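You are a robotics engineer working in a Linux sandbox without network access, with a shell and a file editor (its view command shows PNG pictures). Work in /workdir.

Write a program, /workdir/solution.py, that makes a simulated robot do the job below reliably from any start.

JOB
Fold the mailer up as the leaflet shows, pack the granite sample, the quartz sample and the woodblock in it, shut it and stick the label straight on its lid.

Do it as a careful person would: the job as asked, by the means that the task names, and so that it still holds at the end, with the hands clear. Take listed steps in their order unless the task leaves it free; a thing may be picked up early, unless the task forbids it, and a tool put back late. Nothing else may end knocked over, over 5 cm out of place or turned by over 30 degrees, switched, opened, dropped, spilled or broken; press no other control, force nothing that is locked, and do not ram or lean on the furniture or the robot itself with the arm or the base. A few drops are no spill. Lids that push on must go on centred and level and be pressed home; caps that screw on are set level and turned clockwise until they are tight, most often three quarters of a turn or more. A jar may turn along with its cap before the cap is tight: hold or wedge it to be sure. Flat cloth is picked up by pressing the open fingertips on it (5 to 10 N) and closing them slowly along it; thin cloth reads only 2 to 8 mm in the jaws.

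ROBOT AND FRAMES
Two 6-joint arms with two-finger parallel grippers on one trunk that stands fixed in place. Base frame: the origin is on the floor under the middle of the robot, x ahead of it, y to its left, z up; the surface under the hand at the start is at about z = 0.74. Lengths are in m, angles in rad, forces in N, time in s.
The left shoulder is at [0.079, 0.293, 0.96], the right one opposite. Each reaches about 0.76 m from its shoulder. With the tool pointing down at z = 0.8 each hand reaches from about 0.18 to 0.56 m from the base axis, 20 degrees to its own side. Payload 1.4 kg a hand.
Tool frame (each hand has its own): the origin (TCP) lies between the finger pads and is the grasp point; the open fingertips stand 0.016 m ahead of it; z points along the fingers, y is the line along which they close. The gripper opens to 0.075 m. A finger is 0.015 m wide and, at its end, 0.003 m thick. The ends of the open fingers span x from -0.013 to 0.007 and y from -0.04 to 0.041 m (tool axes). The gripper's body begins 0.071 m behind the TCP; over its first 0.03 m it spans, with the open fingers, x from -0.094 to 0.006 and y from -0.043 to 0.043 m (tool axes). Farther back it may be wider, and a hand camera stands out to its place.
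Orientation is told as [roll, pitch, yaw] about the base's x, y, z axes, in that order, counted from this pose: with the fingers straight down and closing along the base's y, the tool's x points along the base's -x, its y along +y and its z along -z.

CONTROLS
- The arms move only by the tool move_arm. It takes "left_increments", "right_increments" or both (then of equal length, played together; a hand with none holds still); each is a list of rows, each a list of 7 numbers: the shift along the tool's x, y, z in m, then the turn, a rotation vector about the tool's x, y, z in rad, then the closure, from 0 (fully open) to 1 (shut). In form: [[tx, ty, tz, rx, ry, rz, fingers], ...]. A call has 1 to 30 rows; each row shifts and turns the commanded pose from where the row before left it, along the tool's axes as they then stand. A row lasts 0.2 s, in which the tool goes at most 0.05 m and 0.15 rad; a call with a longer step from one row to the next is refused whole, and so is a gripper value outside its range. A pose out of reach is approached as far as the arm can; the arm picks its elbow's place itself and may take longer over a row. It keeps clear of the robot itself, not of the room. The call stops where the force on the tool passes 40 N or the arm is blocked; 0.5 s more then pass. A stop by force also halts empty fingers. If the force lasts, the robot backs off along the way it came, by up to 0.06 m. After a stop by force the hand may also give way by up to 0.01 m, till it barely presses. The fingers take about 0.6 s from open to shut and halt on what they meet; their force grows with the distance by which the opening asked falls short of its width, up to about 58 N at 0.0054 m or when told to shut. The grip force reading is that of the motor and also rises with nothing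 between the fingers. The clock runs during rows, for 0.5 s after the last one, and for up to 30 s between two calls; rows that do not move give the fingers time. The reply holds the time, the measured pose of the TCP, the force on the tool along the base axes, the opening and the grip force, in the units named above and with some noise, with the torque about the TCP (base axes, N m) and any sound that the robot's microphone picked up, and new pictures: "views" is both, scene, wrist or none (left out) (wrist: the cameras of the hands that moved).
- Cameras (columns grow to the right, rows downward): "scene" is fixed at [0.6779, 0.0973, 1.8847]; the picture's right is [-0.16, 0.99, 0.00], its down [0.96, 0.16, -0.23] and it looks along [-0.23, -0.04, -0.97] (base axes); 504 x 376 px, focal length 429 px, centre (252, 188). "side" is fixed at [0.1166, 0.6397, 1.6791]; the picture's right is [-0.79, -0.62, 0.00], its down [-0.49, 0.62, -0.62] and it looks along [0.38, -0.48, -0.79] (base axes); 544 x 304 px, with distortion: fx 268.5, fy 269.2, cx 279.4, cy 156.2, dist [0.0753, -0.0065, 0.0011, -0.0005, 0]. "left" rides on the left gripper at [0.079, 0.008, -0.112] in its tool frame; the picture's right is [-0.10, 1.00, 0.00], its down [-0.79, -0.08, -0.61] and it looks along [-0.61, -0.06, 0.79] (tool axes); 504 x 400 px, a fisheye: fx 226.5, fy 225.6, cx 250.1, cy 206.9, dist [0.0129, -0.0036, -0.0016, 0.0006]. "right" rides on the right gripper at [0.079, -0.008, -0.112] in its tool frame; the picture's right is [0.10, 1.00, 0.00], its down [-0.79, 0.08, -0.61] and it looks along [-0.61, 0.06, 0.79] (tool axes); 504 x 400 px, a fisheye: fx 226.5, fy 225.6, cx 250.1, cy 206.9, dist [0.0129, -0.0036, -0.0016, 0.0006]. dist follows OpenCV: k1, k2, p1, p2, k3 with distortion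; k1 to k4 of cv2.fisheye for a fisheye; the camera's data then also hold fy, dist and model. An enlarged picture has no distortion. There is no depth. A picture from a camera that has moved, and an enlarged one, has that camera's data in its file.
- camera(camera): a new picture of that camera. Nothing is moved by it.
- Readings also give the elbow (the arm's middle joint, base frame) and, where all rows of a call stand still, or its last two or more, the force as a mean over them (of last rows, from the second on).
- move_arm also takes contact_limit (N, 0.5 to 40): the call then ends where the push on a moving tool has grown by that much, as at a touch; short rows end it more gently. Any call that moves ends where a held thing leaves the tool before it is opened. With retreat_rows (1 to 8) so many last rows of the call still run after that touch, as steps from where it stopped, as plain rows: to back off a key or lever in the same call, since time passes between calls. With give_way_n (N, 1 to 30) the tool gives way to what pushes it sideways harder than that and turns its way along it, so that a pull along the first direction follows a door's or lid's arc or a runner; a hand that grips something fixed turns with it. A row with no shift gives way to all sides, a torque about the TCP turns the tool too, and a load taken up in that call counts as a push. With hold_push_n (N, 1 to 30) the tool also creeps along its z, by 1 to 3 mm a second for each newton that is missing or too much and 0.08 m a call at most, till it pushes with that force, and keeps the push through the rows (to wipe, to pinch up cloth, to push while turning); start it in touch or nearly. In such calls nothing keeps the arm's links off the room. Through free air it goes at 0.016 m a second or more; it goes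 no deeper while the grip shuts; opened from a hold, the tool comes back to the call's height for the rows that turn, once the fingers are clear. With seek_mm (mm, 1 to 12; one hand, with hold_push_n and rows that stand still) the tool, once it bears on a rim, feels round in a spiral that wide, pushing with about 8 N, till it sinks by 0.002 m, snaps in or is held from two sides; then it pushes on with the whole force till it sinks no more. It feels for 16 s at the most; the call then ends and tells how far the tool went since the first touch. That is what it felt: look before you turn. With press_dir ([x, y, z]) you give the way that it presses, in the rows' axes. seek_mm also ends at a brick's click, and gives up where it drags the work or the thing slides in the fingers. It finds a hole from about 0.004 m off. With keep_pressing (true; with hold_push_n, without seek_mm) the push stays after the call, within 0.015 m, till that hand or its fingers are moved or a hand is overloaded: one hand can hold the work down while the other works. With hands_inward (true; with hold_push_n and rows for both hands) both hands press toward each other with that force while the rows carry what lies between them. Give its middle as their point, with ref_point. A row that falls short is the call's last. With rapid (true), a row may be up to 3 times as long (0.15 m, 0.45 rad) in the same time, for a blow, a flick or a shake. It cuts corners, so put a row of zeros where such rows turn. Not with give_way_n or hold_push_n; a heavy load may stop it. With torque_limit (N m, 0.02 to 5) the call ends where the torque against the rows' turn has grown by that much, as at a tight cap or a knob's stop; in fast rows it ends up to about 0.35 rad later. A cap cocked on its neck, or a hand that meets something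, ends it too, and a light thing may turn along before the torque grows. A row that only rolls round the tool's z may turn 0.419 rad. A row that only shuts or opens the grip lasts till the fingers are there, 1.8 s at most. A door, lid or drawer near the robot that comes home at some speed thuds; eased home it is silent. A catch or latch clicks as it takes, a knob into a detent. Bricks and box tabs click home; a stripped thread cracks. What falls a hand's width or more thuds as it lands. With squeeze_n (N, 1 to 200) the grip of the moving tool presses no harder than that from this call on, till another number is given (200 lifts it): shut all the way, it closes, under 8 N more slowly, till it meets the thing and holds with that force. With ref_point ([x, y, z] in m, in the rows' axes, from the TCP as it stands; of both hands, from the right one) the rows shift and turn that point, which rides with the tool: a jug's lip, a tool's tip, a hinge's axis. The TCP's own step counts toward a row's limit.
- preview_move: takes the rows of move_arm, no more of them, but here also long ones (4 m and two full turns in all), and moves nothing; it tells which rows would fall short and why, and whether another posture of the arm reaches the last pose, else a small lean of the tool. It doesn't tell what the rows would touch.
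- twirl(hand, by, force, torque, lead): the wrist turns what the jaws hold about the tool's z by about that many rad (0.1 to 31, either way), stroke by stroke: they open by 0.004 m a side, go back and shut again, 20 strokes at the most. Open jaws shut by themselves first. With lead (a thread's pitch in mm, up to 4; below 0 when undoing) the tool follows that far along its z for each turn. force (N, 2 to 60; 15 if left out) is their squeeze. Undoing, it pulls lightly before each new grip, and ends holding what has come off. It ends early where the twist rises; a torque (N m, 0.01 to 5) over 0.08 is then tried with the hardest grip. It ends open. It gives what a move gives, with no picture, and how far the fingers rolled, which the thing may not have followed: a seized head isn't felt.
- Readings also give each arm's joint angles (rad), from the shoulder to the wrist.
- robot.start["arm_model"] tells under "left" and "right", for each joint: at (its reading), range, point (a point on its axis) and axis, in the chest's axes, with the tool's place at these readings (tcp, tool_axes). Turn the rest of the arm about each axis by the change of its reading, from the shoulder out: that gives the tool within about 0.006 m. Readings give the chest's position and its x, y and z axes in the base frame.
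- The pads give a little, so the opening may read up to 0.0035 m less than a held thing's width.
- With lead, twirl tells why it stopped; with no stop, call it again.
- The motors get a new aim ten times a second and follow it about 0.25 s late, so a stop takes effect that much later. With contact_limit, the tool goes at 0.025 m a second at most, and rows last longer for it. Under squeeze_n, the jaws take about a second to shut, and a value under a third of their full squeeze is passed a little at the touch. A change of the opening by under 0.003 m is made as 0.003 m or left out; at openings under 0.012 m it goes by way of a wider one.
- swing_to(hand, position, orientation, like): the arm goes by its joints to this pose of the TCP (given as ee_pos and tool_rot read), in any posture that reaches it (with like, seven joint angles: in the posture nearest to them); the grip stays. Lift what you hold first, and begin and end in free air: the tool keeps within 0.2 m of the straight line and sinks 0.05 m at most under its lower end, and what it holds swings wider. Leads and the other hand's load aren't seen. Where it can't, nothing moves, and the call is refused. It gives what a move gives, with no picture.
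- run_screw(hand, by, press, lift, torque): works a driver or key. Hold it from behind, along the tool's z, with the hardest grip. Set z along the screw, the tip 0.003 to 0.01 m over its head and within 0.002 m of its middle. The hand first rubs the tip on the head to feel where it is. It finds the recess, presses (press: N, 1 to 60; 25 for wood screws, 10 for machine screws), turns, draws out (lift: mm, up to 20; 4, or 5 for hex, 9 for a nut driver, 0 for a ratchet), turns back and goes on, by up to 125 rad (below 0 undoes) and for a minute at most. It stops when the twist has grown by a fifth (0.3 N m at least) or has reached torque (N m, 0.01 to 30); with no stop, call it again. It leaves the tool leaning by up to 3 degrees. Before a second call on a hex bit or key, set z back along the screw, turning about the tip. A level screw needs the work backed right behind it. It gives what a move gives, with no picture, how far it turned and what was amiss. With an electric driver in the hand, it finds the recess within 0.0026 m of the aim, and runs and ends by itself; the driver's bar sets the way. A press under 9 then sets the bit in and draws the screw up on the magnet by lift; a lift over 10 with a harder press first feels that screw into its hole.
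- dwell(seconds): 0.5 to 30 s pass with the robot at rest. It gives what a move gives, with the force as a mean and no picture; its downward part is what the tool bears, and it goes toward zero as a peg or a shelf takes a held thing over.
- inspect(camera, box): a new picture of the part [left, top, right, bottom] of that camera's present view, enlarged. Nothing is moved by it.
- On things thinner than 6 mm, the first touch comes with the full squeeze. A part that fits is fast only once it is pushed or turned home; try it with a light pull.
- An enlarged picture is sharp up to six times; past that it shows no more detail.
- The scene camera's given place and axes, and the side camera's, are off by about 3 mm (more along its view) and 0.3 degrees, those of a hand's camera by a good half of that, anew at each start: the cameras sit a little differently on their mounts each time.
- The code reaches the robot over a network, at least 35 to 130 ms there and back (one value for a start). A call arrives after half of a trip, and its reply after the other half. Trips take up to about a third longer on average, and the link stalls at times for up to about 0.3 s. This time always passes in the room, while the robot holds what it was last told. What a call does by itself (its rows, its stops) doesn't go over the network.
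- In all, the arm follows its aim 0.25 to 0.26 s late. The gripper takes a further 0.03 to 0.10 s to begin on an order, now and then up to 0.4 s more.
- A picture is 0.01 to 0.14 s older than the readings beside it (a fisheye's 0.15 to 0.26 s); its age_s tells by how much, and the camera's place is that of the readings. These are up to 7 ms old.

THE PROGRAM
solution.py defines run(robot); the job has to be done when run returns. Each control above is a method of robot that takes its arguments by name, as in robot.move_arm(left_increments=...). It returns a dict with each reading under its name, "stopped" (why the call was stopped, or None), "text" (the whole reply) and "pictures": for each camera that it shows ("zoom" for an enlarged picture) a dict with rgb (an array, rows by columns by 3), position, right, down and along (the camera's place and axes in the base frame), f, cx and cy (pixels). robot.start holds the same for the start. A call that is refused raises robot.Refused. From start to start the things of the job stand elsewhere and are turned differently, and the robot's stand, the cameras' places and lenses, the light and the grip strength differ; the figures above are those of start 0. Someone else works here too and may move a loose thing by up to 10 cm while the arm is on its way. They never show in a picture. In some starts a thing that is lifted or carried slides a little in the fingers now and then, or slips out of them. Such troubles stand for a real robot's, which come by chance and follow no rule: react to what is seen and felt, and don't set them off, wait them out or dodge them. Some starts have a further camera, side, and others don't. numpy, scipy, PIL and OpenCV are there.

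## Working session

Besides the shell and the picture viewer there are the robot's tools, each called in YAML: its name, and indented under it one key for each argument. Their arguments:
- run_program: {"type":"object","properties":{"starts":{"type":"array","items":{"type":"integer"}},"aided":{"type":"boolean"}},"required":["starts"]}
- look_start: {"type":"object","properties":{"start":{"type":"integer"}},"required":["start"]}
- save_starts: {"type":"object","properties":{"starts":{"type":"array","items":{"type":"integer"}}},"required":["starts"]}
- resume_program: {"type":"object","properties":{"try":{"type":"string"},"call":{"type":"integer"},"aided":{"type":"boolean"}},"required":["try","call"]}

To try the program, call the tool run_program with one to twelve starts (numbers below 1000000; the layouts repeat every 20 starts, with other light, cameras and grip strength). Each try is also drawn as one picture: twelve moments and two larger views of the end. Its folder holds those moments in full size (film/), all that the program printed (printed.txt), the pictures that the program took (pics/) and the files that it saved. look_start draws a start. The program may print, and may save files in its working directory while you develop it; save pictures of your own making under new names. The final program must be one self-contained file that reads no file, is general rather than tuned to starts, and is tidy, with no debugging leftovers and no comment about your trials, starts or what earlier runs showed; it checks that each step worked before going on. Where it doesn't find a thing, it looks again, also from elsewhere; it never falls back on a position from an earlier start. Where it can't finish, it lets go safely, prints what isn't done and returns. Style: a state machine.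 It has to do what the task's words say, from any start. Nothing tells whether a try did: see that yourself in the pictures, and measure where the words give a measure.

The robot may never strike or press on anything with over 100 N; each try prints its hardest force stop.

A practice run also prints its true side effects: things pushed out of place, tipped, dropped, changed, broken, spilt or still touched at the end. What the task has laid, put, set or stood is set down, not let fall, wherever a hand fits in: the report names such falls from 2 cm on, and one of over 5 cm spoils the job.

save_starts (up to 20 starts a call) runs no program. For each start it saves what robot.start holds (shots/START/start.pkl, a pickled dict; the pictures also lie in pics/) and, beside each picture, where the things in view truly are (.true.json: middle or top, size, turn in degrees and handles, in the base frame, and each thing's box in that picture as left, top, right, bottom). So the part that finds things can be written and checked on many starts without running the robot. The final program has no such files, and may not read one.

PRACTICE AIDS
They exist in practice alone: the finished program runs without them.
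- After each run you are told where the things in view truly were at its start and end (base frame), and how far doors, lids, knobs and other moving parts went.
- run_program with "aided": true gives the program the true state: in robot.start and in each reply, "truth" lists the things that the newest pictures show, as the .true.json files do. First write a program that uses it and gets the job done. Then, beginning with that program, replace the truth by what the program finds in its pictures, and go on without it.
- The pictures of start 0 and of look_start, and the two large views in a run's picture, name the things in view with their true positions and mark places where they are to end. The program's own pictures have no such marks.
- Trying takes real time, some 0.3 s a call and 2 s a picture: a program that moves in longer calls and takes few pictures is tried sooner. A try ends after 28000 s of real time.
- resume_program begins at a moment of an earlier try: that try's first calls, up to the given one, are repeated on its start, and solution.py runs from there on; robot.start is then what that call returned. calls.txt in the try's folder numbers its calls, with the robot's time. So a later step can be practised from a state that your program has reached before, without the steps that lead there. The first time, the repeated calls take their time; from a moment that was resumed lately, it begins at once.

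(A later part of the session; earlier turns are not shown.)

```bash
cd /workdir; cat src/h_fold.py
```

```text
FRONT_HOLD = (-52, 28, -26)


class Folding(Arranging):
    """The states that make a tray of the blank."""

    def hold(self, u, v, push, pose):
        """The helper presses the floor down with its shut fingertips."""
        z = CARD + 6 * cos_sin(pose[1])[1]
        self.work(helper=land(u, v, z, push, over=self.aim_of(OTHER[self.hand])[2], tool=pose, gap=0, pad=0))
        self.note("hold")

    def pry(self, flap, inward, onward, top, pose=None, spin=0.0):
        """Lifts a flat panel's edge by the friction of an open finger's pad, far enough for a crease to keep some.

        With `spin` the hand, held as `pose`, turns along by that share of the panel's angle."""
        reach, outside = flap.length, flap.at(0, flap.length + 11)
        way = [dict(at=(*outside[:2], 14)), dict(at=(*outside[:2], -1), pace=4), dict(push=(0, 0, -4), rows=2),
               dict(at=flap.at(0, reach + 5, 1.5), push=(0, 0, -2), rows=2),
               dict(at=flap.at(0, reach, 1.5), push=flap.push(0, 4, -2), rows=3),
               dict(push=flap.push(0, inward, -2), rows=3)]
        for a in sweep(0, top, 3)[1:]:
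            way.append(dict(at=flap.at(a, reach - 6 * spin * (a / top) ** 2) - (0, 0, 1.5),
                            push=flap.push(a, inward, onward * min(1, 0.3 + a / 13))))
            if spin:
                way[-1]["tool"] = rot(EX, -math.radians(spin * a)) @ tool(*pose)
        self.work(way, rest=2)
        self.note("pried")
        self.work([dict(push=(0, 0, 0), rows=2), dict(at=flap.at(top, reach + 14), rows=2)], rest=2)

    def catch(self, flap, angle, poses, depth, need, inward, top=50, gap=26):
        """Takes a free edge onto the pad of an open finger, `depth` above its tip, and lifts it from `angle` to `top`.

        The hand goes from the first of its two poses toward the second; `need` is the push that the crease takes."""
        reach, under = flap.length, hand_up(poses[0]) * depth
        edge, beside = flap.at(angle, reach), flap.at(0, reach + 9)
        gaps = self.arms[self.hand].aim["gap"] / MM, gap
        way = [dict(at=(*beside[:2], max(edge[2] - under[2], 0) + 22)), dict(at=(*beside[:2], edge[2] - under[2]), pace=4),
               dict(at=edge - under, tool=poses[0], push=flap.push(angle, min(inward, 2), 0), pace=5), dict(rows=2)]
        for a in sweep(angle, max(angle, top), 5)[1:]:
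            share = min(1, (a - angle) / 15)
            way.append(dict(at=flap.at(a, reach) - under, push=flap.push(a, max(min(inward, 2), share * inward), share * need),
                            tool=blend(a, (30, 90), poses), gap=np.interp(a, (20, 60), gaps)))
        self.work(way)
        self.note("caught")

    def lay_over(self, flap, poses, radius, need, last, gap=26):
        """Pushes a caught panel over to `last` with the fingertip, and lets it come back."""
        self.work([dict(at=flap.at(a, radius, 1.5), push=flap.push(a, 0, 1.2 * need), tool=blend(a, (30, 90), poses), gap=gap)
                   for a in sweep(60, last, 9)], rest=2)
        self.note("folded")
        self.let_back(flap, radius, last)

    def let_back(self, flap, radius, angle):
        way = [dict(at=flap.at(a, radius, 1.5), push=(0, 0, 0), gap=np.interp(a, (80, 120), (45, 26))) for a in sweep(angle, 70, 16)]
        self.work(way + [dict(at=(*flap.at(70, radius)[:2], flap.length + 32))], rest=2)

    def front_overhangs(self):
        return self.mailer.at(80, -122, 0)[0] < self.edge - 0.003

    def start_front(self):
        """The front wall is too stiff to be pried up. Its ear is not, and lets a pad slide in as far as the wall's corner."""
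        ear, spot = "right front ear", (10, -5)
        self.hand, self.in_work = "right", ("front", ear)
        if self.front_overhangs() or self.angle("front") > 25:
            return "front_wall"
        self.work([dict(at=(166, -80, 100), tool=(-18, 8, 8), pad=-1, gap=40)], [dict(at=(*spot, 100), tool=FRONT_HOLD, gap=0, pad=0)])
        self.work([dict(at=(166, -80, 50))], [dict(at=(*spot, 40))], rest=2)
        self.observe(self.hand)
        if self.angle("front") > 6:
            self.work([dict(at=(166, -80, 100))])
            return "front_wall"
        self.hold(*spot, 19, FRONT_HOLD)
        for push in (4, 5):
            if self.angle(ear) < 8:
                self.pry(Flap((99.8, -80, 1.5), (1, 0, 0), 55.2), push, 0.9, 36)
                self.observe(self.hand, {ear: (12, 0, 25)})
        self.require(ear, 7)
        self.work([dict(at=(160, -100, 70)), dict(at=(124, -133, 45), tool=(106, 2, -26), pad=1, gap=70)], rest=2)
        self.observe(self.hand, {ear: self.angle(ear)})
        self.work([dict(at=(124, -129, 14)), dict(at=(124, -129, -1), pace=4), dict(push=(0, 0, -2), rows=2), dict(push=(0, 0, -0.5))],
                  [dict(push=(1.5, -3, -19))], rest=1)
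        z = self.place_of(self.hand)[2]
        self.work([dict(at=(124, -118, z), push=(0, 2.5, 0), pace=3), dict(rows=2)]
                  + [dict(at=(u, -118, z + 0.5), push=(-0.6 * n, n, 0.35 * n), pace=4) for u, n in ((116, 3), (108, 4.2), (100, 5.5))], rest=2)
        self.note("zipped")
        wall, under = Flap((self.place_of(self.hand)[0], -59, 1.5), (0, -1, 0), 63), hand_up((92, 2, -26)) * 6
        self.work([dict(at=wall.at(a, 63) - under, push=wall.push(a, 4.5, min(3.5, a / 4)) - (2, 0, 0), rows=1 + (a < 8))
                   for a in sweep(7, 42, 5)], rest=1)
        self.note("lifted")
        self.work([dict(at=wall.at(20, 63) - under, push=(0, 0, 0), rows=4), dict(at=wall.at(20, 76) - under, rows=2),
                   dict(at=(80, -133, 40), tool=(92, 2, -19), gap=75)], [dict(rows=4)] + self.lift_off("left", 40), rest=2)
        self.observe(self.hand, {"front": (15, 0), ear: self.angle(ear)})
        self.require("front", 5)
        return "front_wall"

    def front_wall(self):
        """The front wall is taken from below, bent well over and held there, so that it stands by itself.

        Its ear jams against the side panel on the way and lifts the floor; so the floor is held lightly then,
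        and the wall is pushed harder until the ear gives."""
        def finger(a, force, radius=49):
            return dict(at=wall.at(a, radius, 1.5), push=wall.push(a, 0, force), tool=blend(a, (30, 90), poses), gap=26)

        def braced(force, weight=10):
            return [dict(push=(0, -0.7 * force, -weight), rows=2)]

        wall, poses, spot = Flap((80, -59, 1.5), (0, -1, 0), 63), [(92, 2, -19), (90, 35, -18)], (37, 30)
        self.hand, self.in_work = "right", ("front",)
        if self.aim_of("right")[2] > 60:
            self.work([dict(at=(80, -133, 100), tool=poses[0], pad=1, gap=75)], [dict(at=(*spot, 100), tool=FRONT_HOLD, gap=0, pad=0)])
            self.work([dict(at=(80, -133, 40 + self.angle("front") / 2))], [dict(at=(*spot, 40))], rest=2)
            self.observe(self.hand)
        self.hold(*spot, 19, FRONT_HOLD)
        aim, force = 96, 4.5
        depth = 15 if self.front_overhangs() else min(15, wall.at(self.angle("front"), 63)[2] - 3)
        self.work(helper=braced(force, 19))
        self.catch(wall, self.angle("front"), poses, depth, 3.5, 4.1)
        self.work([finger(a, force) for a in sweep(60, aim, 9)], rest=2)
        for _ in range(12):
            _, v, z = self.place_of(self.hand) - wall.crease
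            reached = math.degrees(math.atan2(z, -v))
            if reached > 122:
                break
            aim, force = reached + 10, np.clip(force + 0.15 * (aim - reached), 4.5, 10)
            self.work([dict(finger(aim, force), rows=2)], braced(force), rest=2)
            self.note("forced %.1f" % force)
        self.work([finger(a, 7.5, 52) for a in sweep(132, 148, 6)], braced(2, 15), rest=2)
        self.rig.wait(15)
        self.note("folded")
        self.let_back(wall, 52, 148)
        self.observe(self.hand, {"front": (88, 55, 15), "right front ear": (-8, 10)})
        self.work(helper=self.lift_off("left"))
        self.require("front", 72)
        return "ears"

    def ears(self):
        """Folds the two ears of one side."""
        self.hand = "right" if self.mailer.angles["right back ear"] < 65 else "left"
        self.work([dict(at=(150, -70, 100), tool=(-30, 25, 10), gap=0, pad=0)],
                  [dict(at=(-60, 25, 110), tool=(-95, 38, 0), gap=0, pad=0)], rest=2)
        self.observe(self.hand, {"front": self.angle("front")})
        self.hold(-60, 25, 18, (-95, 38, 0))
        for part, fold in (("front ear", self.front_ear), ("back ear", self.back_ear)):
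            self.in_work = (f"{self.hand} {part}",)
            if self.angle(part) < 65:
                fold()
                self.require(*self.in_work, 65)
        self.work(self.lift_off(self.hand), self.lift_off(OTHER[self.hand]))
        return "ears" if self.hand == "right" else "sides"

    def front_ear(self):
        """The shut fingertips swing the ear round, low down so that the soft wall is hardly pushed."""
        name, wall = self.hand + " front ear", Flap((99.8, -59, 1.5), (0, -1, 0), 63)
        angle = self.mailer.angles["front"]
        flap = Flap(wall.at(angle, 17), (1, 0, 0), 55, wall.along(angle + 90))

        def finger(a, behind=3.5):
            return dict(at=flap.at(a, 42, behind), tool=blend(a, (0, 156), [(-62, 20, 12), (58, 20, 24)]))

        first = finger(0, 21)
        way = [dict(first, at=first["at"] + (0, 0, 70)), first]
        self.work(way + [dict(finger(a), push=flap.push(a, 0, 1.3)) for a in sweep(0, 156, 12)], rest=3)
        self.note("ear folded")
        way = [dict(finger(a), push=(0, 0, 0)) for a in sweep(156, 65, 24)]
        self.work(way + [dict(at=finger(65)["at"] + (10, 0, 75))], rest=2)
        self.observe(self.hand, {name: (82, 30), "front": angle})

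    def back_ear(self):
        name, flap = self.hand + " back ear", Flap((99.8, 85, 1.5), (1, 0, 0), 55.2)
        self.work([dict(at=(166, 85, 90), tool=(-15, 17, 8), pad=-1, gap=50), dict(at=(166, 85, 50))], rest=2)
        self.observe(self.hand)
        for inward in (4, 6):
            if self.angle(name) < 7:
                self.pry(flap, inward, 0.9, 42)
                self.observe(self.hand, {name: (16, 0)})
        self.require(name, 7)
        poses = [(0, 27, 20), (0, 27, 8)]
        self.catch(flap, self.angle(name), poses, min(15, flap.at(self.angle(name), 55)[2] - 3), 0.9, 2.5)
        self.lay_over(flap, poses, 44, 0.9, 158)
        self.observe(self.hand, {name: (84, 16)})

    def sides(self):
        """Bends one side half way up."""
        self.hand = "right" if self.mailer.angles["right outer"] < 28 else "left"
        self.in_work = outer, top = self.hand + " outer", self.hand + " top"
        flap, pose = Flap((103.3, 0, 1.5), (1, 0, 0), 131.2), (-18, 8, 8)

        def bend():
            return self.angle("top") + self.angle("inner")

        def edge():
            return self.side_point(self.angle("outer"), bend(), 68) - flap.crease

        self.work([dict(at=(245, 0, 140), tool=pose, pad=-1, gap=70)], [dict(at=(-50, 8, 140), tool=(-35, 20, -8), gap=0, pad=0)])
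        self.work([dict(at=(245, 0, 50 + edge()[2]))], rest=2)
        self.observe(self.hand)
        self.hold(-50, 8, 16, (-35, 20, -8))
        for inward in (5, 6):
            if edge()[2] < 6:
                self.pry(flap, inward, 0.75, 42, pose, 0.8)
                self.observe(self.hand, {outer: 4, top: (18, 0)})
        u, _, z = edge()
        if z < 6:
            raise Trouble(f"the {self.hand} side does not come up")
        flap, poses = Flap(flap.crease, flap.out, math.hypot(u, z) - 1), [(0, 24, 25), (0, 24, 14)]
        self.catch(flap, math.degrees(math.atan2(z, u)), poses, min(28, z - 1.5), 0.7, np.interp(bend(), (8, 28), (2.2, 0.9)), gap=34)
        self.lay_over(flap, poses, flap.length - 20, 0.7, 102 + bend() / 2, gap=34)
        self.observe(self.hand, {outer: (45, 5), top: self.angle("top")})
        self.work(helper=self.lift_off(OTHER[self.hand], 140))
        self.require(outer, 28)
        return "sides" if self.hand == "right" else "to_last_place"

    @staticmethod
    def side_point(outer, bend, radius, behind=0.0, v=0.0):
        """A place on a side's inner wall, for the outer wall's angle and the bend at its top."""
        crease = Flap((103.3, v, 1.5), (1, 0, 0), 63).at(outer, 63)
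        strip = Flap(crease, (1, 0, 0), 6.9).at(outer + min(bend, 90), 6.9)
        return Flap(strip, (1, 0, 0), 61.3).at(outer + bend, radius - 6.9, behind)

    def nudge_front(self):
        """The work on the ears and sides leaves the front wall leaning out; it is held upright for a while."""
        self.hand, self.in_work = "left", ("front",)
        self.work([dict(at=(60, -92, 110), tool=(35, 20, 0), gap=0, pad=0)], [dict(at=(-50, 8, 120), tool=(-35, 20, -8), gap=0, pad=0)], rest=2)
        self.observe(self.hand, {"front": self.angle("front")})
        self.hold(-50, 8, 12, (-35, 20, -8))
        self.work([dict(at=(60, -92, 45)), dict(at=(60, -70, 45), push=(0, 1.2, 0), pace=4)], rest=2)
        self.note("nudged")
        self.rig.wait(10)
        self.work([dict(at=(60, -90, 45), push=(0, 0, 0), pace=4), dict(at=(60, -90, 110))], self.lift_off("right", 130), rest=2)
        self.observe(self.hand, {"front": 86})
        return "back_wall"

    def back_wall(self):
        """The back wall is cranked up by its ear, which may turn but not slide in the jaws, and is kept there."""
        if self.seated("left"):
            return "second_side"
        self.hand, self.in_work = "right", ("back",)
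        wall, start = Flap((99.8, 59, 1.5), (0, 1, 0), 63), np.clip(self.angle("back"), 0, 90)

        def grip(angle, force=0.0):
            tilt, splay = np.interp(angle, (0, 85), (14, 45)), np.interp(angle, (0, 25, 60, 90), (7, 12, 12, 2))
            lean = splay * cos_sin(angle)[0] / cos_sin(tilt)[0]
            pose = splay * cos_sin(angle)[1] - lean * cos_sin(tilt)[1], tilt, lean
            return dict(at=wall.at(angle, 45, -44) - 5 * hand_up(pose) + (0.75 * splay, 0, 0), tool=pose,
                        push=wall.push(angle + 44, 0, force))

        first = grip(start)
        self.work([dict(first, at=first["at"] + (0, -20, 70), gap=34, pad=0)],
                  [dict(at=(45, -15, 130), tool=(-10, 24, -26), gap=0, pad=0)], rest=2)
        self.observe(self.hand, {"right back ear": self.mailer.angles["right back ear"]})
        self.hold(45, -15, 20, (-10, 24, -26))
        self.work([dict(first, pace=12)])
        for squeeze in (2, 7, 12):
            self.work([dict(gap=0, rows=5)], rest=2, squeeze_n=squeeze)
            self.note("gripped %d" % squeeze)
            if self.arms[self.hand].squeeze > 7.5:
                break
        force, marks = 6.5, (start, *(a for a in (30, 55, 75) if a > start), 92, 92, 92)
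        for begin, end in zip(marks, marks[1:]):
            way = [grip(a, force) for a in sweep(begin, end, 5)]
            self.work(way, [dict(push=(0, -0.7 * point["push"][1], -20)) for point in way], rest=1)
            self.note("cranked")
            lag = (way[-1]["at"] - self.place_of(self.hand)) @ wall.along(end + 134)
            if end > 90 and lag < 5:
                break
            force = min(force + 0.2 * lag, 12)
        else:
            raise Trouble("the back wall does not stand up")
        self.work([dict(push=(0, 0, -10), rows=4)], [dict(push=(0, 0, -20), rows=4)], rest=2)
        self.work([dict(rows=3)], squeeze_n=200)
        self.note("pressed")
        self.mailer = self.mailer.folded({"back": 90})
        self.work(helper=[dict(push=(0, 0, 0)), dict(at=(25, -28, 70)), dict(at=(-30, -50, 140))])
        self.note("held", ("right", "left", "side"))
        return "first_side"

    def roll(self):
        """Stands a side up and rolls its inner wall in, until the tabs sit in the floor's slots."""
        outer, top, v = self.hand + " outer", self.hand + " top", -12
        self.work([dict(at=(190, v, 150), tool=(14, 28, 0), pad=1, gap=24)], rest=2)
        self.observe(self.hand, {outer: self.mailer.angles[outer], "back": (90, 45, 22)})
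        self.require("back", 80)
        self.in_work = (outer, top, "back") if self.hand == "left" else (outer, top)
        first, bend = self.mailer.angles[outer], self.mailer.angles[top] + self.mailer.angles[self.hand + " inner"]
        beside = self.side_point(first, bend, 71, 0, v)[0] + 24
        way = [dict(at=(beside, v, 150)), dict(at=(beside, v, self.side_point(first, bend, 46)[2]))]
        way += [dict(at=self.side_point(a, bend, 52, 5, v), push=(-1, 0, 0), gap=np.interp(a, (55, 85), (24, 70)))
                for a in sweep(first, 90, 8)]
        self.work(way, rest=1)
        self.note("stood")

        def finger(b):
            at, (c, s) = self.side_point(90, b, np.interp(b, (85, 135), (49, 58)), 3, v), cos_sin(b)
            return dict(at=at, gap=min(75, np.interp(b, (125, 160), (125, 112)) - at[0]), push=(-1.6 * c, 0, -1.6 * s),
                        tool=(np.interp(b, (120, 160), (14, 0)), 28, np.interp(b, (50, 85, 115, 160), (0, -9, -9, 0))))

        self.work([finger(b) for b in sweep(bend, 172, 6)] + [dict(at=(98, v, 22), pad=0, gap=22, push=(0, 0, 0), rows=3)], rest=1)
        self.note("rolled")
        self.seat(v)

    def seat(self, v):
        """The jaws pinch the double wall lightly and slide down it, which takes the tabs to their slots; then it is pressed home."""
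        self.clicks_before.setdefault(self.hand, self.rig.clicks)
        for _ in range(3):
            self.work([dict(at=(99, v, 21), gap=8.3, push=(0, 0, -3)), dict(rows=2), dict(at=(99, v, 17), push=(0, 0, -6)),
                       dict(at=(99, v, 14), rows=3), dict(at=(99, v, 11), push=(0, 0, -13), rows=3)], rest=2)
            self.note("pinched")
            u = self.place_of(self.hand)[0]
            self.work([dict(push=(0, 0, 0), rows=3), dict(rows=2), dict(gap=30, rows=2), dict(at=(u, -20, 88))])
            self.press_on(self.hand, (u - 2.5, -14, 70), 15, (12, 32, 0))
            self.note("seated")
            if self.seated(self.hand):
                return self.heed_clicks()
            self.work(self.lift_off(self.hand, 90) + [dict(at=(88, v, 90), tool=(0, 28, 0), gap=58), dict(at=(86, v, 28), pace=12),
                                                      dict(at=(98, v, 22), gap=22, rows=4)], rest=2)
        raise Trouble(f"the {self.hand} side's tabs do not click home")

    def seated(self, hand):
        return self.rig.clicks > self.clicks_before.get(hand, math.inf)

    def heed_clicks(self):
        """A side whose tabs have clicked home stands square, and keeps the ears and the walls so."""
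        for hand in filter(self.seated, SIDE):
            square = ["front", "back", *(f"{hand} {part}" for part in ("front ear", "back ear", "outer", "top", "inner"))]
            self.mailer = self.mailer.folded(dict.fromkeys(square, 89.5))
            self.in_work = tuple(name for name in self.in_work if name not in square)

    def first_side(self):
        self.hand = "left"
        self.roll()
        self.work([dict(push=(0, 0, -12))], [dict(push=(0, 0, 0), rows=2)])
        self.work(helper=[dict(gap=34, rows=3), dict(at=(-99.8, -30, 150))])
        self.note("released", ("right", "side"))
        return "second_side"

    def second_side(self):
        self.hand = "right"
        if not self.seated("right"):
            if not self.pressing("left"):
                self.work(helper=[dict(at=(-99, -14, 120), tool=(-12, 32, 0), gap=0, pad=0)], rest=2)
                self.observe("left")
                self.press_on("left", (-97, -14, 70), 12, (-12, 32, 0))
            self.roll()
            self.work(self.lift_off("right"), self.lift_off("left"), rest=2)
        return "pack"
```

```bash
cd /workdir; cat src/g_work.py; cat src/l_run.py; cat dev.py
```

```text
BERTHS = (-52, 0, 52)
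LIKELY = {**dict.fromkeys(NAMES, (0, 20, 50, 88)), "lid": (0, 11, 35, 66, 91)}
OTHER = {"left": "right", "right": "left"}
SHOULDER = {hand: np.array([0.06, 0.3 * s, 0.96]) for hand, s in SIDE.items()}


def misplacement(mailer, goal):
    """How far the mailer is from a pose, in units of 8 mm and 3 degrees."""
    return max(abs(wrap(goal.yaw - mailer.yaw)) / 0.05, np.linalg.norm((goal.p - mailer.p)[:2]) / 0.008)


class Flap:
    """A panel that turns about its crease, from `out` toward `up`; all in the mailer's frame (mm, degrees, N)."""

    def __init__(self, crease, out, length, up=(0, 0, 1)):
        self.crease, self.out, self.up = np.array(crease, float), np.array(out, float), np.array(up, float)
        self.length = length

    def along(self, angle):
        c, s = cos_sin(angle)
        return self.out * c + self.up * s

    def at(self, angle, radius, behind=0.0):
        return self.crease + self.along(angle) * radius - self.along(angle + 90) * behind

    def push(self, angle, inward, onward):
        return self.along(angle + 90) * onward - self.along(angle) * inward


def hand_up(pose):
    """The way from the fingertips to the wrist in the mailer's frame."""
    return -(rot(EZ, math.pi / 2) @ tool(*pose))[:, 2]


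def blend(x, marks, values):
    return np.array([np.interp(x, marks, column) for column in zip(*values)])


def sweep(first, last, step):
    return np.linspace(first, last, math.ceil(abs(last - first) / step) + 1)


def land(u, v, z=CARD, push=4.0, over=110.0, **aim):
    """The way down onto a level surface, ending with a push on it."""
    return [dict(at=(u, v, over), push=(0, 0, 0), **aim), dict(at=(u, v, z + 14)), dict(at=(u, v, z - 1), pace=4),
            dict(push=(0, 0, -push))]


class Bench:
    """Moves and looks in the mailer's own frame.

    Ways are written for the right hand as the one that acts and the left as its helper, in mm, degrees and N,
    with the tool as (heading, tilt, lean) and a heading of 0 toward the lid. For the left hand they are mirrored."""

    def __init__(self, robot):
        self.rig = Rig(robot)
        self.arms = self.rig.arms
        self.mailer = self.station = None
        self.hand = "right"
        self.in_work, self.doubtful = (), ()
        self.blocks, self.berths = [], list(BERTHS)
        self.clicks_before = {}

    def to_base(self, point):
        flip, out = np.array([-SIDE[self.hand], 1, 1]), dict(point)
        if "at" in point:
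            out["at"] = self.mailer.at(*flip * point["at"])
        if "push" in point:
            out["push"] = self.mailer.R @ (flip * point["push"])
        if "tool" in point:
            R = point["tool"] if np.ndim(point["tool"]) == 2 else tool(*point["tool"])
            mirror = np.diag([1, flip[0], 1])
            out["tool"] = self.mailer.R @ rot(EZ, math.pi / 2) @ mirror @ R @ mirror
        for key, factor in (("pad", int(flip[0])), ("gap", MM), ("pace", MM)):
            if key in point:
                out[key] = point[key] * factor
        return out

    def ways(self, act, helper):
        return {hand: [self.to_base(p) for p in way]
                for hand, way in ((self.hand, act), (OTHER[self.hand], helper)) if way}

    def work(self, act=(), helper=(), rest=0, **options):
        self.rig.go(self.ways(act, helper), rest, **options)

    def place_of(self, hand):
        """Where a hand's fingertips are, as the ways name places."""
        return (self.arms[hand].tip - self.mailer.p) @ self.mailer.R / MM * (-SIDE[self.hand], 1, 1)

    def aim_of(self, hand):
        return (self.arms[hand].aim["at"] - self.mailer.p) @ self.mailer.R / MM * (-SIDE[self.hand], 1, 1)

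    def lift_off(self, hand, height=110.0, gap=8.0):
        """The way straight up from wherever the hand is. The jaws part first, as card can wedge between shut ones."""
        u, v, z = self.aim_of(hand)
        return [dict(push=(0, 0, 0)), dict(gap=max(gap, self.arms[hand].aim["gap"] / MM), rows=2), dict(at=(u, v, max(z, height)))]

    def pressing(self, hand):
        return np.any(self.arms[hand].aim["push"])

    def require_grip(self, hand, what):
        if self.arms[hand].width < 0.0008:
            raise Trouble(f"{what} is not in the jaws")

    def press_on(self, hand, spot, push, pose):
        """Sets a hand's shut fingertips down on a narrow spot; what it misses from just above is made up for."""
        role, spot = "act" if hand == self.hand else "helper", np.array(spot, float)
        over = dict(at=(*spot[:2], max(self.aim_of(hand)[2], spot[2] + 15)), tool=pose, gap=0, pad=0, push=(0, 0, 0))
        self.work(**{role: [over, dict(at=spot + (0, 0, 10), pace=15)]}, rest=2)
        spot -= (self.place_of(hand) - self.aim_of(hand)) * (1, 1, 0)
        self.work(**{role: [dict(at=spot - (0, 0, 1), pace=4), dict(push=(0, 0, -push), rows=3)]}, rest=2)

    def park(self, *hands):
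        """Takes hands up and back to their own sides, out of the scene camera's way."""
        ways = {}
        for hand in hands:
            at = self.arms[hand].aim["at"]
            ways[hand] = [dict(push=NO_PUSH), dict(at=np.r_[at[:2], max(at[2], 0.88)], pace=0.04),
                          dict(at=np.array([0.21, 0.46 * SIDE[hand], 0.93]), tool=tool(40 * SIDE[hand]), pad=0, pace=0.04)]
        self.rig.go(ways)

    def match(self, view, expect):
        """The mailer as it best fits a view, with these guesses for its panels' angles, and how well it does."""
        doubt = np.diag([0.008, 0.008, 0.001, 0.003, 0.003, 0.04]) ** 2

        def fit(guess, handicap):
            seen, _, agreeing = fit_mailer(view, guess, doubt, dict.fromkeys(expect, 8.0))
            return agreeing - gainsaying(view, seen) - handicap, seen, guess

        guesses = itertools.product(*map(np.atleast_1d, expect.values()))
        fits = [fit(self.mailer.folded(dict(zip(expect, angles))), 10 * (k > 0)) for k, angles in enumerate(guesses)]
        likeliest = sorted(fits, key=merit_of)[-6:]
        if likeliest[-1][0] < 150:
            fits += [fit(search_near(view, guess), 25) for _, _, guess in likeliest]
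        return max(fits, key=merit_of)[:2]

    def observe(self, hand=None, expect=None):
        """Finds the mailer anew, and the angles of the panels that `expect` has guesses for, the likeliest first.

        Where the hand's camera does not make it out, the other hand's and the scene camera are asked."""
        doubts = {name: self.mailer.angles[name] for name in self.doubtful}
        expect = {**{name: (now, *(a for a in LIKELY[name] if abs(a - now) > 9)) for name, now in doubts.items()}, **(expect or {})}
        for camera in (hand, OTHER[hand], None) if hand else (None,):
            view = self.rig.look(camera) if camera else self.rig.overview(self.mailer.at(0, 47, 0))
            agreeing, seen = self.match(view, expect)
            if agreeing >= 40:
                self.mailer = Mailer(seen.p, rot(EZ, seen.yaw), seen.angles)
                return agreeing
        raise Trouble("the mailer is not to be made out")

    def angle(self, part):
        """How far a panel is folded; of a pair, the one on the acting hand's side."""
        return self.mailer.angles[part if part in PANELS else f"{self.hand} {part}"]

    def require(self, name, least):
        if self.mailer.angles[name] < least:
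            raise Trouble(f"the {name} panel is folded by {self.mailer.angles[name]:.0f} degrees only")


ATTEMPTS = 3
FALL_BACK = {"calibrate": "survey", "clear": "plan", "to_middle": "plan", "front_wall": "start_front",
             "first_side": "back_wall", "lay_label": "take_label"}


class Job(Labelling):
    """The state machine. Each state is a method that returns the next one's name, or raises Trouble."""

    def run(self, state="survey"):
        failures = Counter()
        while state:
            try:
                state = self.step(state)
            except Trouble as trouble:
                failures[state] += 1
                print(f"{state}: {trouble}")
                self.recover()
                if failures[state] == ATTEMPTS:
                    print(f"Not done: the job stops at the step {state}.")
                    return
                state = FALL_BACK.get(state, state)

    def step(self, state):
        following = getattr(self, state)()
        self.in_work = self.doubtful = ()
        return following

    def recover(self):
        """Lets go, takes the hands away and looks at what has become of the mailer."""
        for _ in range(ATTEMPTS):
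            try:
                self.rig.move({hand: [dict(push=NO_PUSH, rows=3), dict(gap=min(arm.width + 0.012, OPEN), rows=2),
                                      dict(gap=OPEN if arm.width > 0.0008 else 0.012, rows=4)]
                               for hand, arm in self.arms.items()}, squeeze_n=200)
                self.rig.move({hand: [dict(at=np.r_[arm.tip[:2], max(arm.tip[2], TABLE + 0.14)], pace=0.012)]
                               for hand, arm in self.arms.items()})
                self.park(*SIDE)
                self.heed_clicks()
                self.doubtful = self.in_work
                if self.mailer:
                    self.observe()
                if self.station and self.angle("back") < 10 and misplacement(self.mailer, self.station) > 2:
                    self.place(self.station)
                return
            except Trouble as trouble:
                print(f"letting go: {trouble}")


def run(robot):
    Job(robot).run()


import base64, zlib, pickle, time, traceback
np.set_printoptions(precision=1, suppress=True, linewidth=200)
LOG = open("log.txt", "w"); TRACE = open("trace.pkl", "wb")
def log(*a): print(*a, file=LOG, flush=True)
SHORT = {"front": "front wall", "back": "back wall", "lid": "lid", "tuck": "tuck flap"}
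for _s in SIDE:
    SHORT.update({_s + " front ear": _s + " front ear", _s + " back ear": _s + " back ear", _s + " outer": _s + " outer wall",
                  _s + " top": _s + " wall top", _s + " inner": _s + " inner wall", _s + " wing": _s + " lid wing"})
LAYOUTS = [(0.404, 0.047), (0.349, 0.118), (0.415, 0.061), (0.454, -0.037), (0.474, -0.094), (0.36, 0.131), (0.49, -0.028), (0.469, 0.162), (0.34, 0.088), (0.451, 0.098), (0.453, 0.157), (0.448, 0.02), (0.426, 0.05), (0.451, 0.333), (0.472, 0.073), (0.497, 0.134), (0.352, 0.002), (0.449, 0.017), (0.455, 0.194), (0.417, 0.177)]
def abbr(n): return "".join(w[0] for w in n.split()) if " " in n else n[:4]


class Tap:
    """Counts calls and keeps the truth."""
    def __init__(s, robot, n=0):
        s.r, s.n, s.start, s.Refused, s.truth, s.t = robot, n, robot.start, robot.Refused, {}, robot.start.get("t", 0)
        s.keep(robot.start); s.job = None
        if "left" not in (s.start.get("pictures") or {}):
            dummy = dict(rgb=np.zeros((4, 4, 3), np.uint8), position=[0, 0, 0], right=[1, 0, 0], down=[0, 1, 0], along=[0, 0, 1], f=1, cx=1, cy=1)
            s.start = {**s.start, "pictures": {"left": dummy, "right": dummy}}
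    def keep(s, r):
        if r.get("truth"): s.truth = {e["name"]: e for e in r["truth"]}
        s.t = r.get("t", s.t)
    def __getattr__(s, name):
        def call(**k):
            s.n += 1
            r = getattr(s.r, name)(**k); s.keep(r)
            rec = {q: v for q, v in r.items() if q not in ("pictures",)}
            rec.update(n=s.n, call=name, opts={q: v for q, v in k.items() if "incr" not in q}, cams=list(r.get("pictures") or []))
            j = s.job
            if j and j.mailer: rec.update(mailer=(j.mailer.p, j.mailer.R, dict(j.mailer.angles)), hand=j.hand, scene_error=j.rig.scene_error,
                arms={h: dict(offsets=a.offsets, mount=a.mount, shift=a.shift, camera=a.camera, q=a.true_angles - a.offsets, aim=a.aim) for h, a in j.arms.items()})
            pickle.dump(rec, TRACE); TRACE.flush()
            if name not in ("camera", "inspect"):
                for l in r["text"].split("\n"):
                    if not l.startswith(("t:", "left_", "right_", "chest")) and "joints allow" not in l and "stops so far" not in l and l.strip(): log("   TEXT #%d" % s.n, l[:200])
            return r
        return call


class Dev(Job):
    def __init__(s, robot):
        s.tap = Tap(robot); super().__init__(s.tap); s.tap.job = s
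    def true_angles(s):
        return {n: s.tap.truth["mailer " + t]["now"] for n, t in SHORT.items() if "mailer " + t in s.tap.truth}
    def true_pose(s):
        m = s.tap.truth.get("mailer")
        if not m or s.mailer is None: return ""
        return "pose err %s %.1f tilt %s" % ((s.mailer.at(0, 0, 1.5) - m["centre"]) @ s.mailer.R * 1000, math.degrees(wrap(s.mailer.yaw - math.radians(m["yaw"]))), m.get("tilt"))
    def hands(s, only_helper=False):
        out = ""
        for h in (s.hand, OTHER[s.hand]):
            a = s.arms[h]
            if (h == s.hand and not only_helper) or np.any(a.aim["push"]):
                out += " %s %s d%s F%s w%.1f/%.0f" % (h[0], np.round(s.aim_of(h)).astype(int), np.round(s.place_of(h) - s.aim_of(h)).astype(int), np.round(a.push @ s.mailer.R * (-SIDE[s.hand], 1, 1)).astype(int), a.width * 1000, a.reading.get(h + '_finger_force', 0))
        return out
    def note(s, tag, cams=None):
        if "dry" in s.tap.start: return
        if tag in ("hold", "slid"): return log(tag + s.hands(True))
        angles, pose, first = {}, "", s.tap.n + 1
        for c in cams or (s.hand,):
            if c in SIDE: s.rig.look(c)
            elif c in s.cams or c == "label":
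                p, size = (s.arms["right"].tip, 0.08) if c == "label" else (s.mailer.at(0, 20, 40), 0.2) if s.mailer.angles["lid"] < 80 else (s.mailer.at(10, 0, 66), 0.09)
                if c == "label": c = "side" if "side" in s.cams else "scene"
                pic = Picture(s.cams[c]); u, v = pic.project(p); k = size * pic.f[0] / np.linalg.norm(p - pic.position); H, W = pic.rgb.shape[:2]
                s.tap.inspect(camera=c, box=[int(max(0, u - k * W / H)), int(max(0, v - k)), int(min(W, u + k * W / H)), int(min(H, v + k))])
            angles.update(s.true_angles()); pose = s.true_pose() or pose
            e = s.tap.truth.get("label")
            if e and hasattr(s, "spin"): angles = {}; pose = "label %s yaw %.1f tilt %s size %s" % ((e["centre"] - s.mailer.p) @ s.mailer.R * 1000, e["yaw"] - math.degrees(s.mailer.yaw), e["tilt"], e["size"])
        log("%s #%d t%.0f" % (tag, first, s.tap.t) + s.hands(), "|", " ".join("%s=%.0f" % (abbr(n), a) for n, a in angles.items() if abs(a) > 1 or abs(s.mailer.angles[n]) > 1), "|", pose)
    def observe(s, hand=None, expect=None):
        if "dry" in s.tap.start:
            s.mailer = s.mailer.folded({n: float(np.ravel(a)[0]) for n, a in (expect or {}).items()}); return 200
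        n = super().observe(hand, expect); t = s.true_angles()
        log("  look #%d %s n=%d" % (s.tap.n, hand, n), " ".join("%s %.0f/%s" % (abbr(m), s.mailer.angles[m], "%.0f" % t[m] if m in t else "?") for m in NAMES[1:] if m in (expect or {}) or abs(t.get(m, s.mailer.angles[m]) - s.mailer.angles[m]) > 3), s.true_pose())
        if CHEAT: s.mailer = s.mailer.folded(t)
        return n
    def true_blocks(s):
        return [np.r_[e["centre"][:2], math.radians(e["yaw"] + 90)] for n, e in s.tap.truth.items() if n.endswith("sample") or n == "woodblock"]
    def take_stock(s):
        super().take_stock(); tb = s.true_blocks(); e = s.tap.truth.get("label")
        err = lambda b, t: "%.0f,%.0f,%.0f" % (*(b[:2] - t[:2]) * 1000, (math.degrees(b[2] - t[2]) + 90) % 180 - 90)
        log("  stock #%d" % s.tap.n, [("%.3f,%.3f" % tuple(b[:2]), err(b, min(tb, key=lambda t: np.linalg.norm(t[:2] - b[:2]))) if tb else "") for b in s.blocks],
            e and err(s.label, np.r_[e["centre"][:2], math.radians(e["yaw"] + 90)]), s.true_pose())
    def drag(s, b, g):
        log("  drag %.3f,%.3f -> %.3f,%.3f" % (*b[:2], *g[:2])); super().drag(b, g)
    def stroke(s, g, *a):
        m = s.mailer; super().stroke(g, *a)
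        log("  stroke (%.3f %.3f %.0f) -> (%.3f %.3f %.0f) miss %s %.1f" % (*m.p[:2], math.degrees(m.yaw), *g.p[:2], math.degrees(g.yaw), (s.mailer.p - g.p)[:2] * 1000, math.degrees(wrap(s.mailer.yaw - g.yaw))))
    def save(s, state):
        keep = pack_up({k: v for k, v in s.__dict__.items() if k not in ("tap", "rig", "arms", "cams", "zone")})
        arms = {h: {k: v for k, v in a.__dict__.items()} for h, a in s.arms.items()}
        for a in arms.values(): a["reading"] = {k: v for k, v in a["reading"].items() if k not in ("pictures", "text", "truth")}
        cams = {c: {k: v for k, v in d.items() if k != "rgb"} | {"shape": np.shape(d["rgb"])} for c, d in s.cams.items()}
        open("state_%03d_%s.pkl" % (s.tap.n, state), "wb").write(zlib.compress(pickle.dumps(dict(state=state, n=s.tap.n, t=s.tap.t, keep=keep, arms=arms, cams=cams, scene_error=s.rig.scene_error))))
    def restore(s, d):
        s.__dict__.update(unpack(d["keep"])); s.tap.n = d["n"]; s.rig.scene_error = d["scene_error"]
        for h, a in d["arms"].items(): s.arms[h].__dict__.update(a)
        s.cams = {c: {**v, "rgb": np.zeros(v["shape"], np.uint8) + 50} for c, v in d["cams"].items()}
        s.rig.scene = View(s.cams["scene"]); return d["state"] if d["state"] and not START else START


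def pack_up(x):
    if type(x).__name__ in ("Box", "Ground", "Mailer"): return {"__class": type(x).__name__, **pack_up(x.__dict__)}
    if isinstance(x, dict): return {k: pack_up(v) for k, v in x.items()}
    if isinstance(x, list): return [pack_up(v) for v in x]
    return x.astype(np.float16) if isinstance(x, np.ndarray) and x.size > 1e4 and x.dtype == np.float32 else x
def unpack(x):
    if isinstance(x, dict) and "__class" in x:
        o = object.__new__(globals()[x["__class"]]); o.__dict__.update({k: unpack(v) for k, v in x.items() if k != "__class"}); return o
    if isinstance(x, dict): return {k: unpack(v) for k, v in x.items()}
    if isinstance(x, list): return [unpack(v) for v in x]
    return x.astype(np.float32) if isinstance(x, np.ndarray) and x.dtype == np.float16 else x


def dev_step(s, state):
    if state == STOP: return None
    s.visits = getattr(s, "visits", 0) + 1
    if s.visits > 60: return None
    log("== %s #%d t%.0f" % (state, s.tap.n, s.tap.t))
    try: state = Job.step(s, state)
    except Trouble as e:
        log("TROUBLE %s" % e); s.note("failed", ("left", "right", "side"))
        if not RETRY: return None
        raise
    s.tap.dwell(seconds=0.5); s.save(state); return state
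Dev.step = dev_step


def run(robot):
    job = Dev(robot); state = "survey"
    if "scene" in (robot.start.get("pictures") or {}) and robot.start.get("t", 0) == 0:
        m = job.tap.truth.get("mailer"); job.layout = m and int(np.argmin(np.linalg.norm(np.array(LAYOUTS) - m["centre"][:2], axis=1)))
        job.cams = {c: d for c, d in robot.start["pictures"].items() if c in ("scene", "side")}
    else:
        saved = [pickle.loads(zlib.decompress(base64.b64decode(b))) for b in SAVED]
        key = lambda r: np.r_[r["left_ee_pos"], r["right_ee_pos"]]
        state = job.restore(min(saved, key=lambda d: np.linalg.norm(key(d["arms"]["left"]["reading"]) - key(robot.start)) if "left_ee_pos" in robot.start else 0))
    try: job.run(state)
    except Exception as e:
        log(traceback.format_exc()); print("CRASH", e)
```

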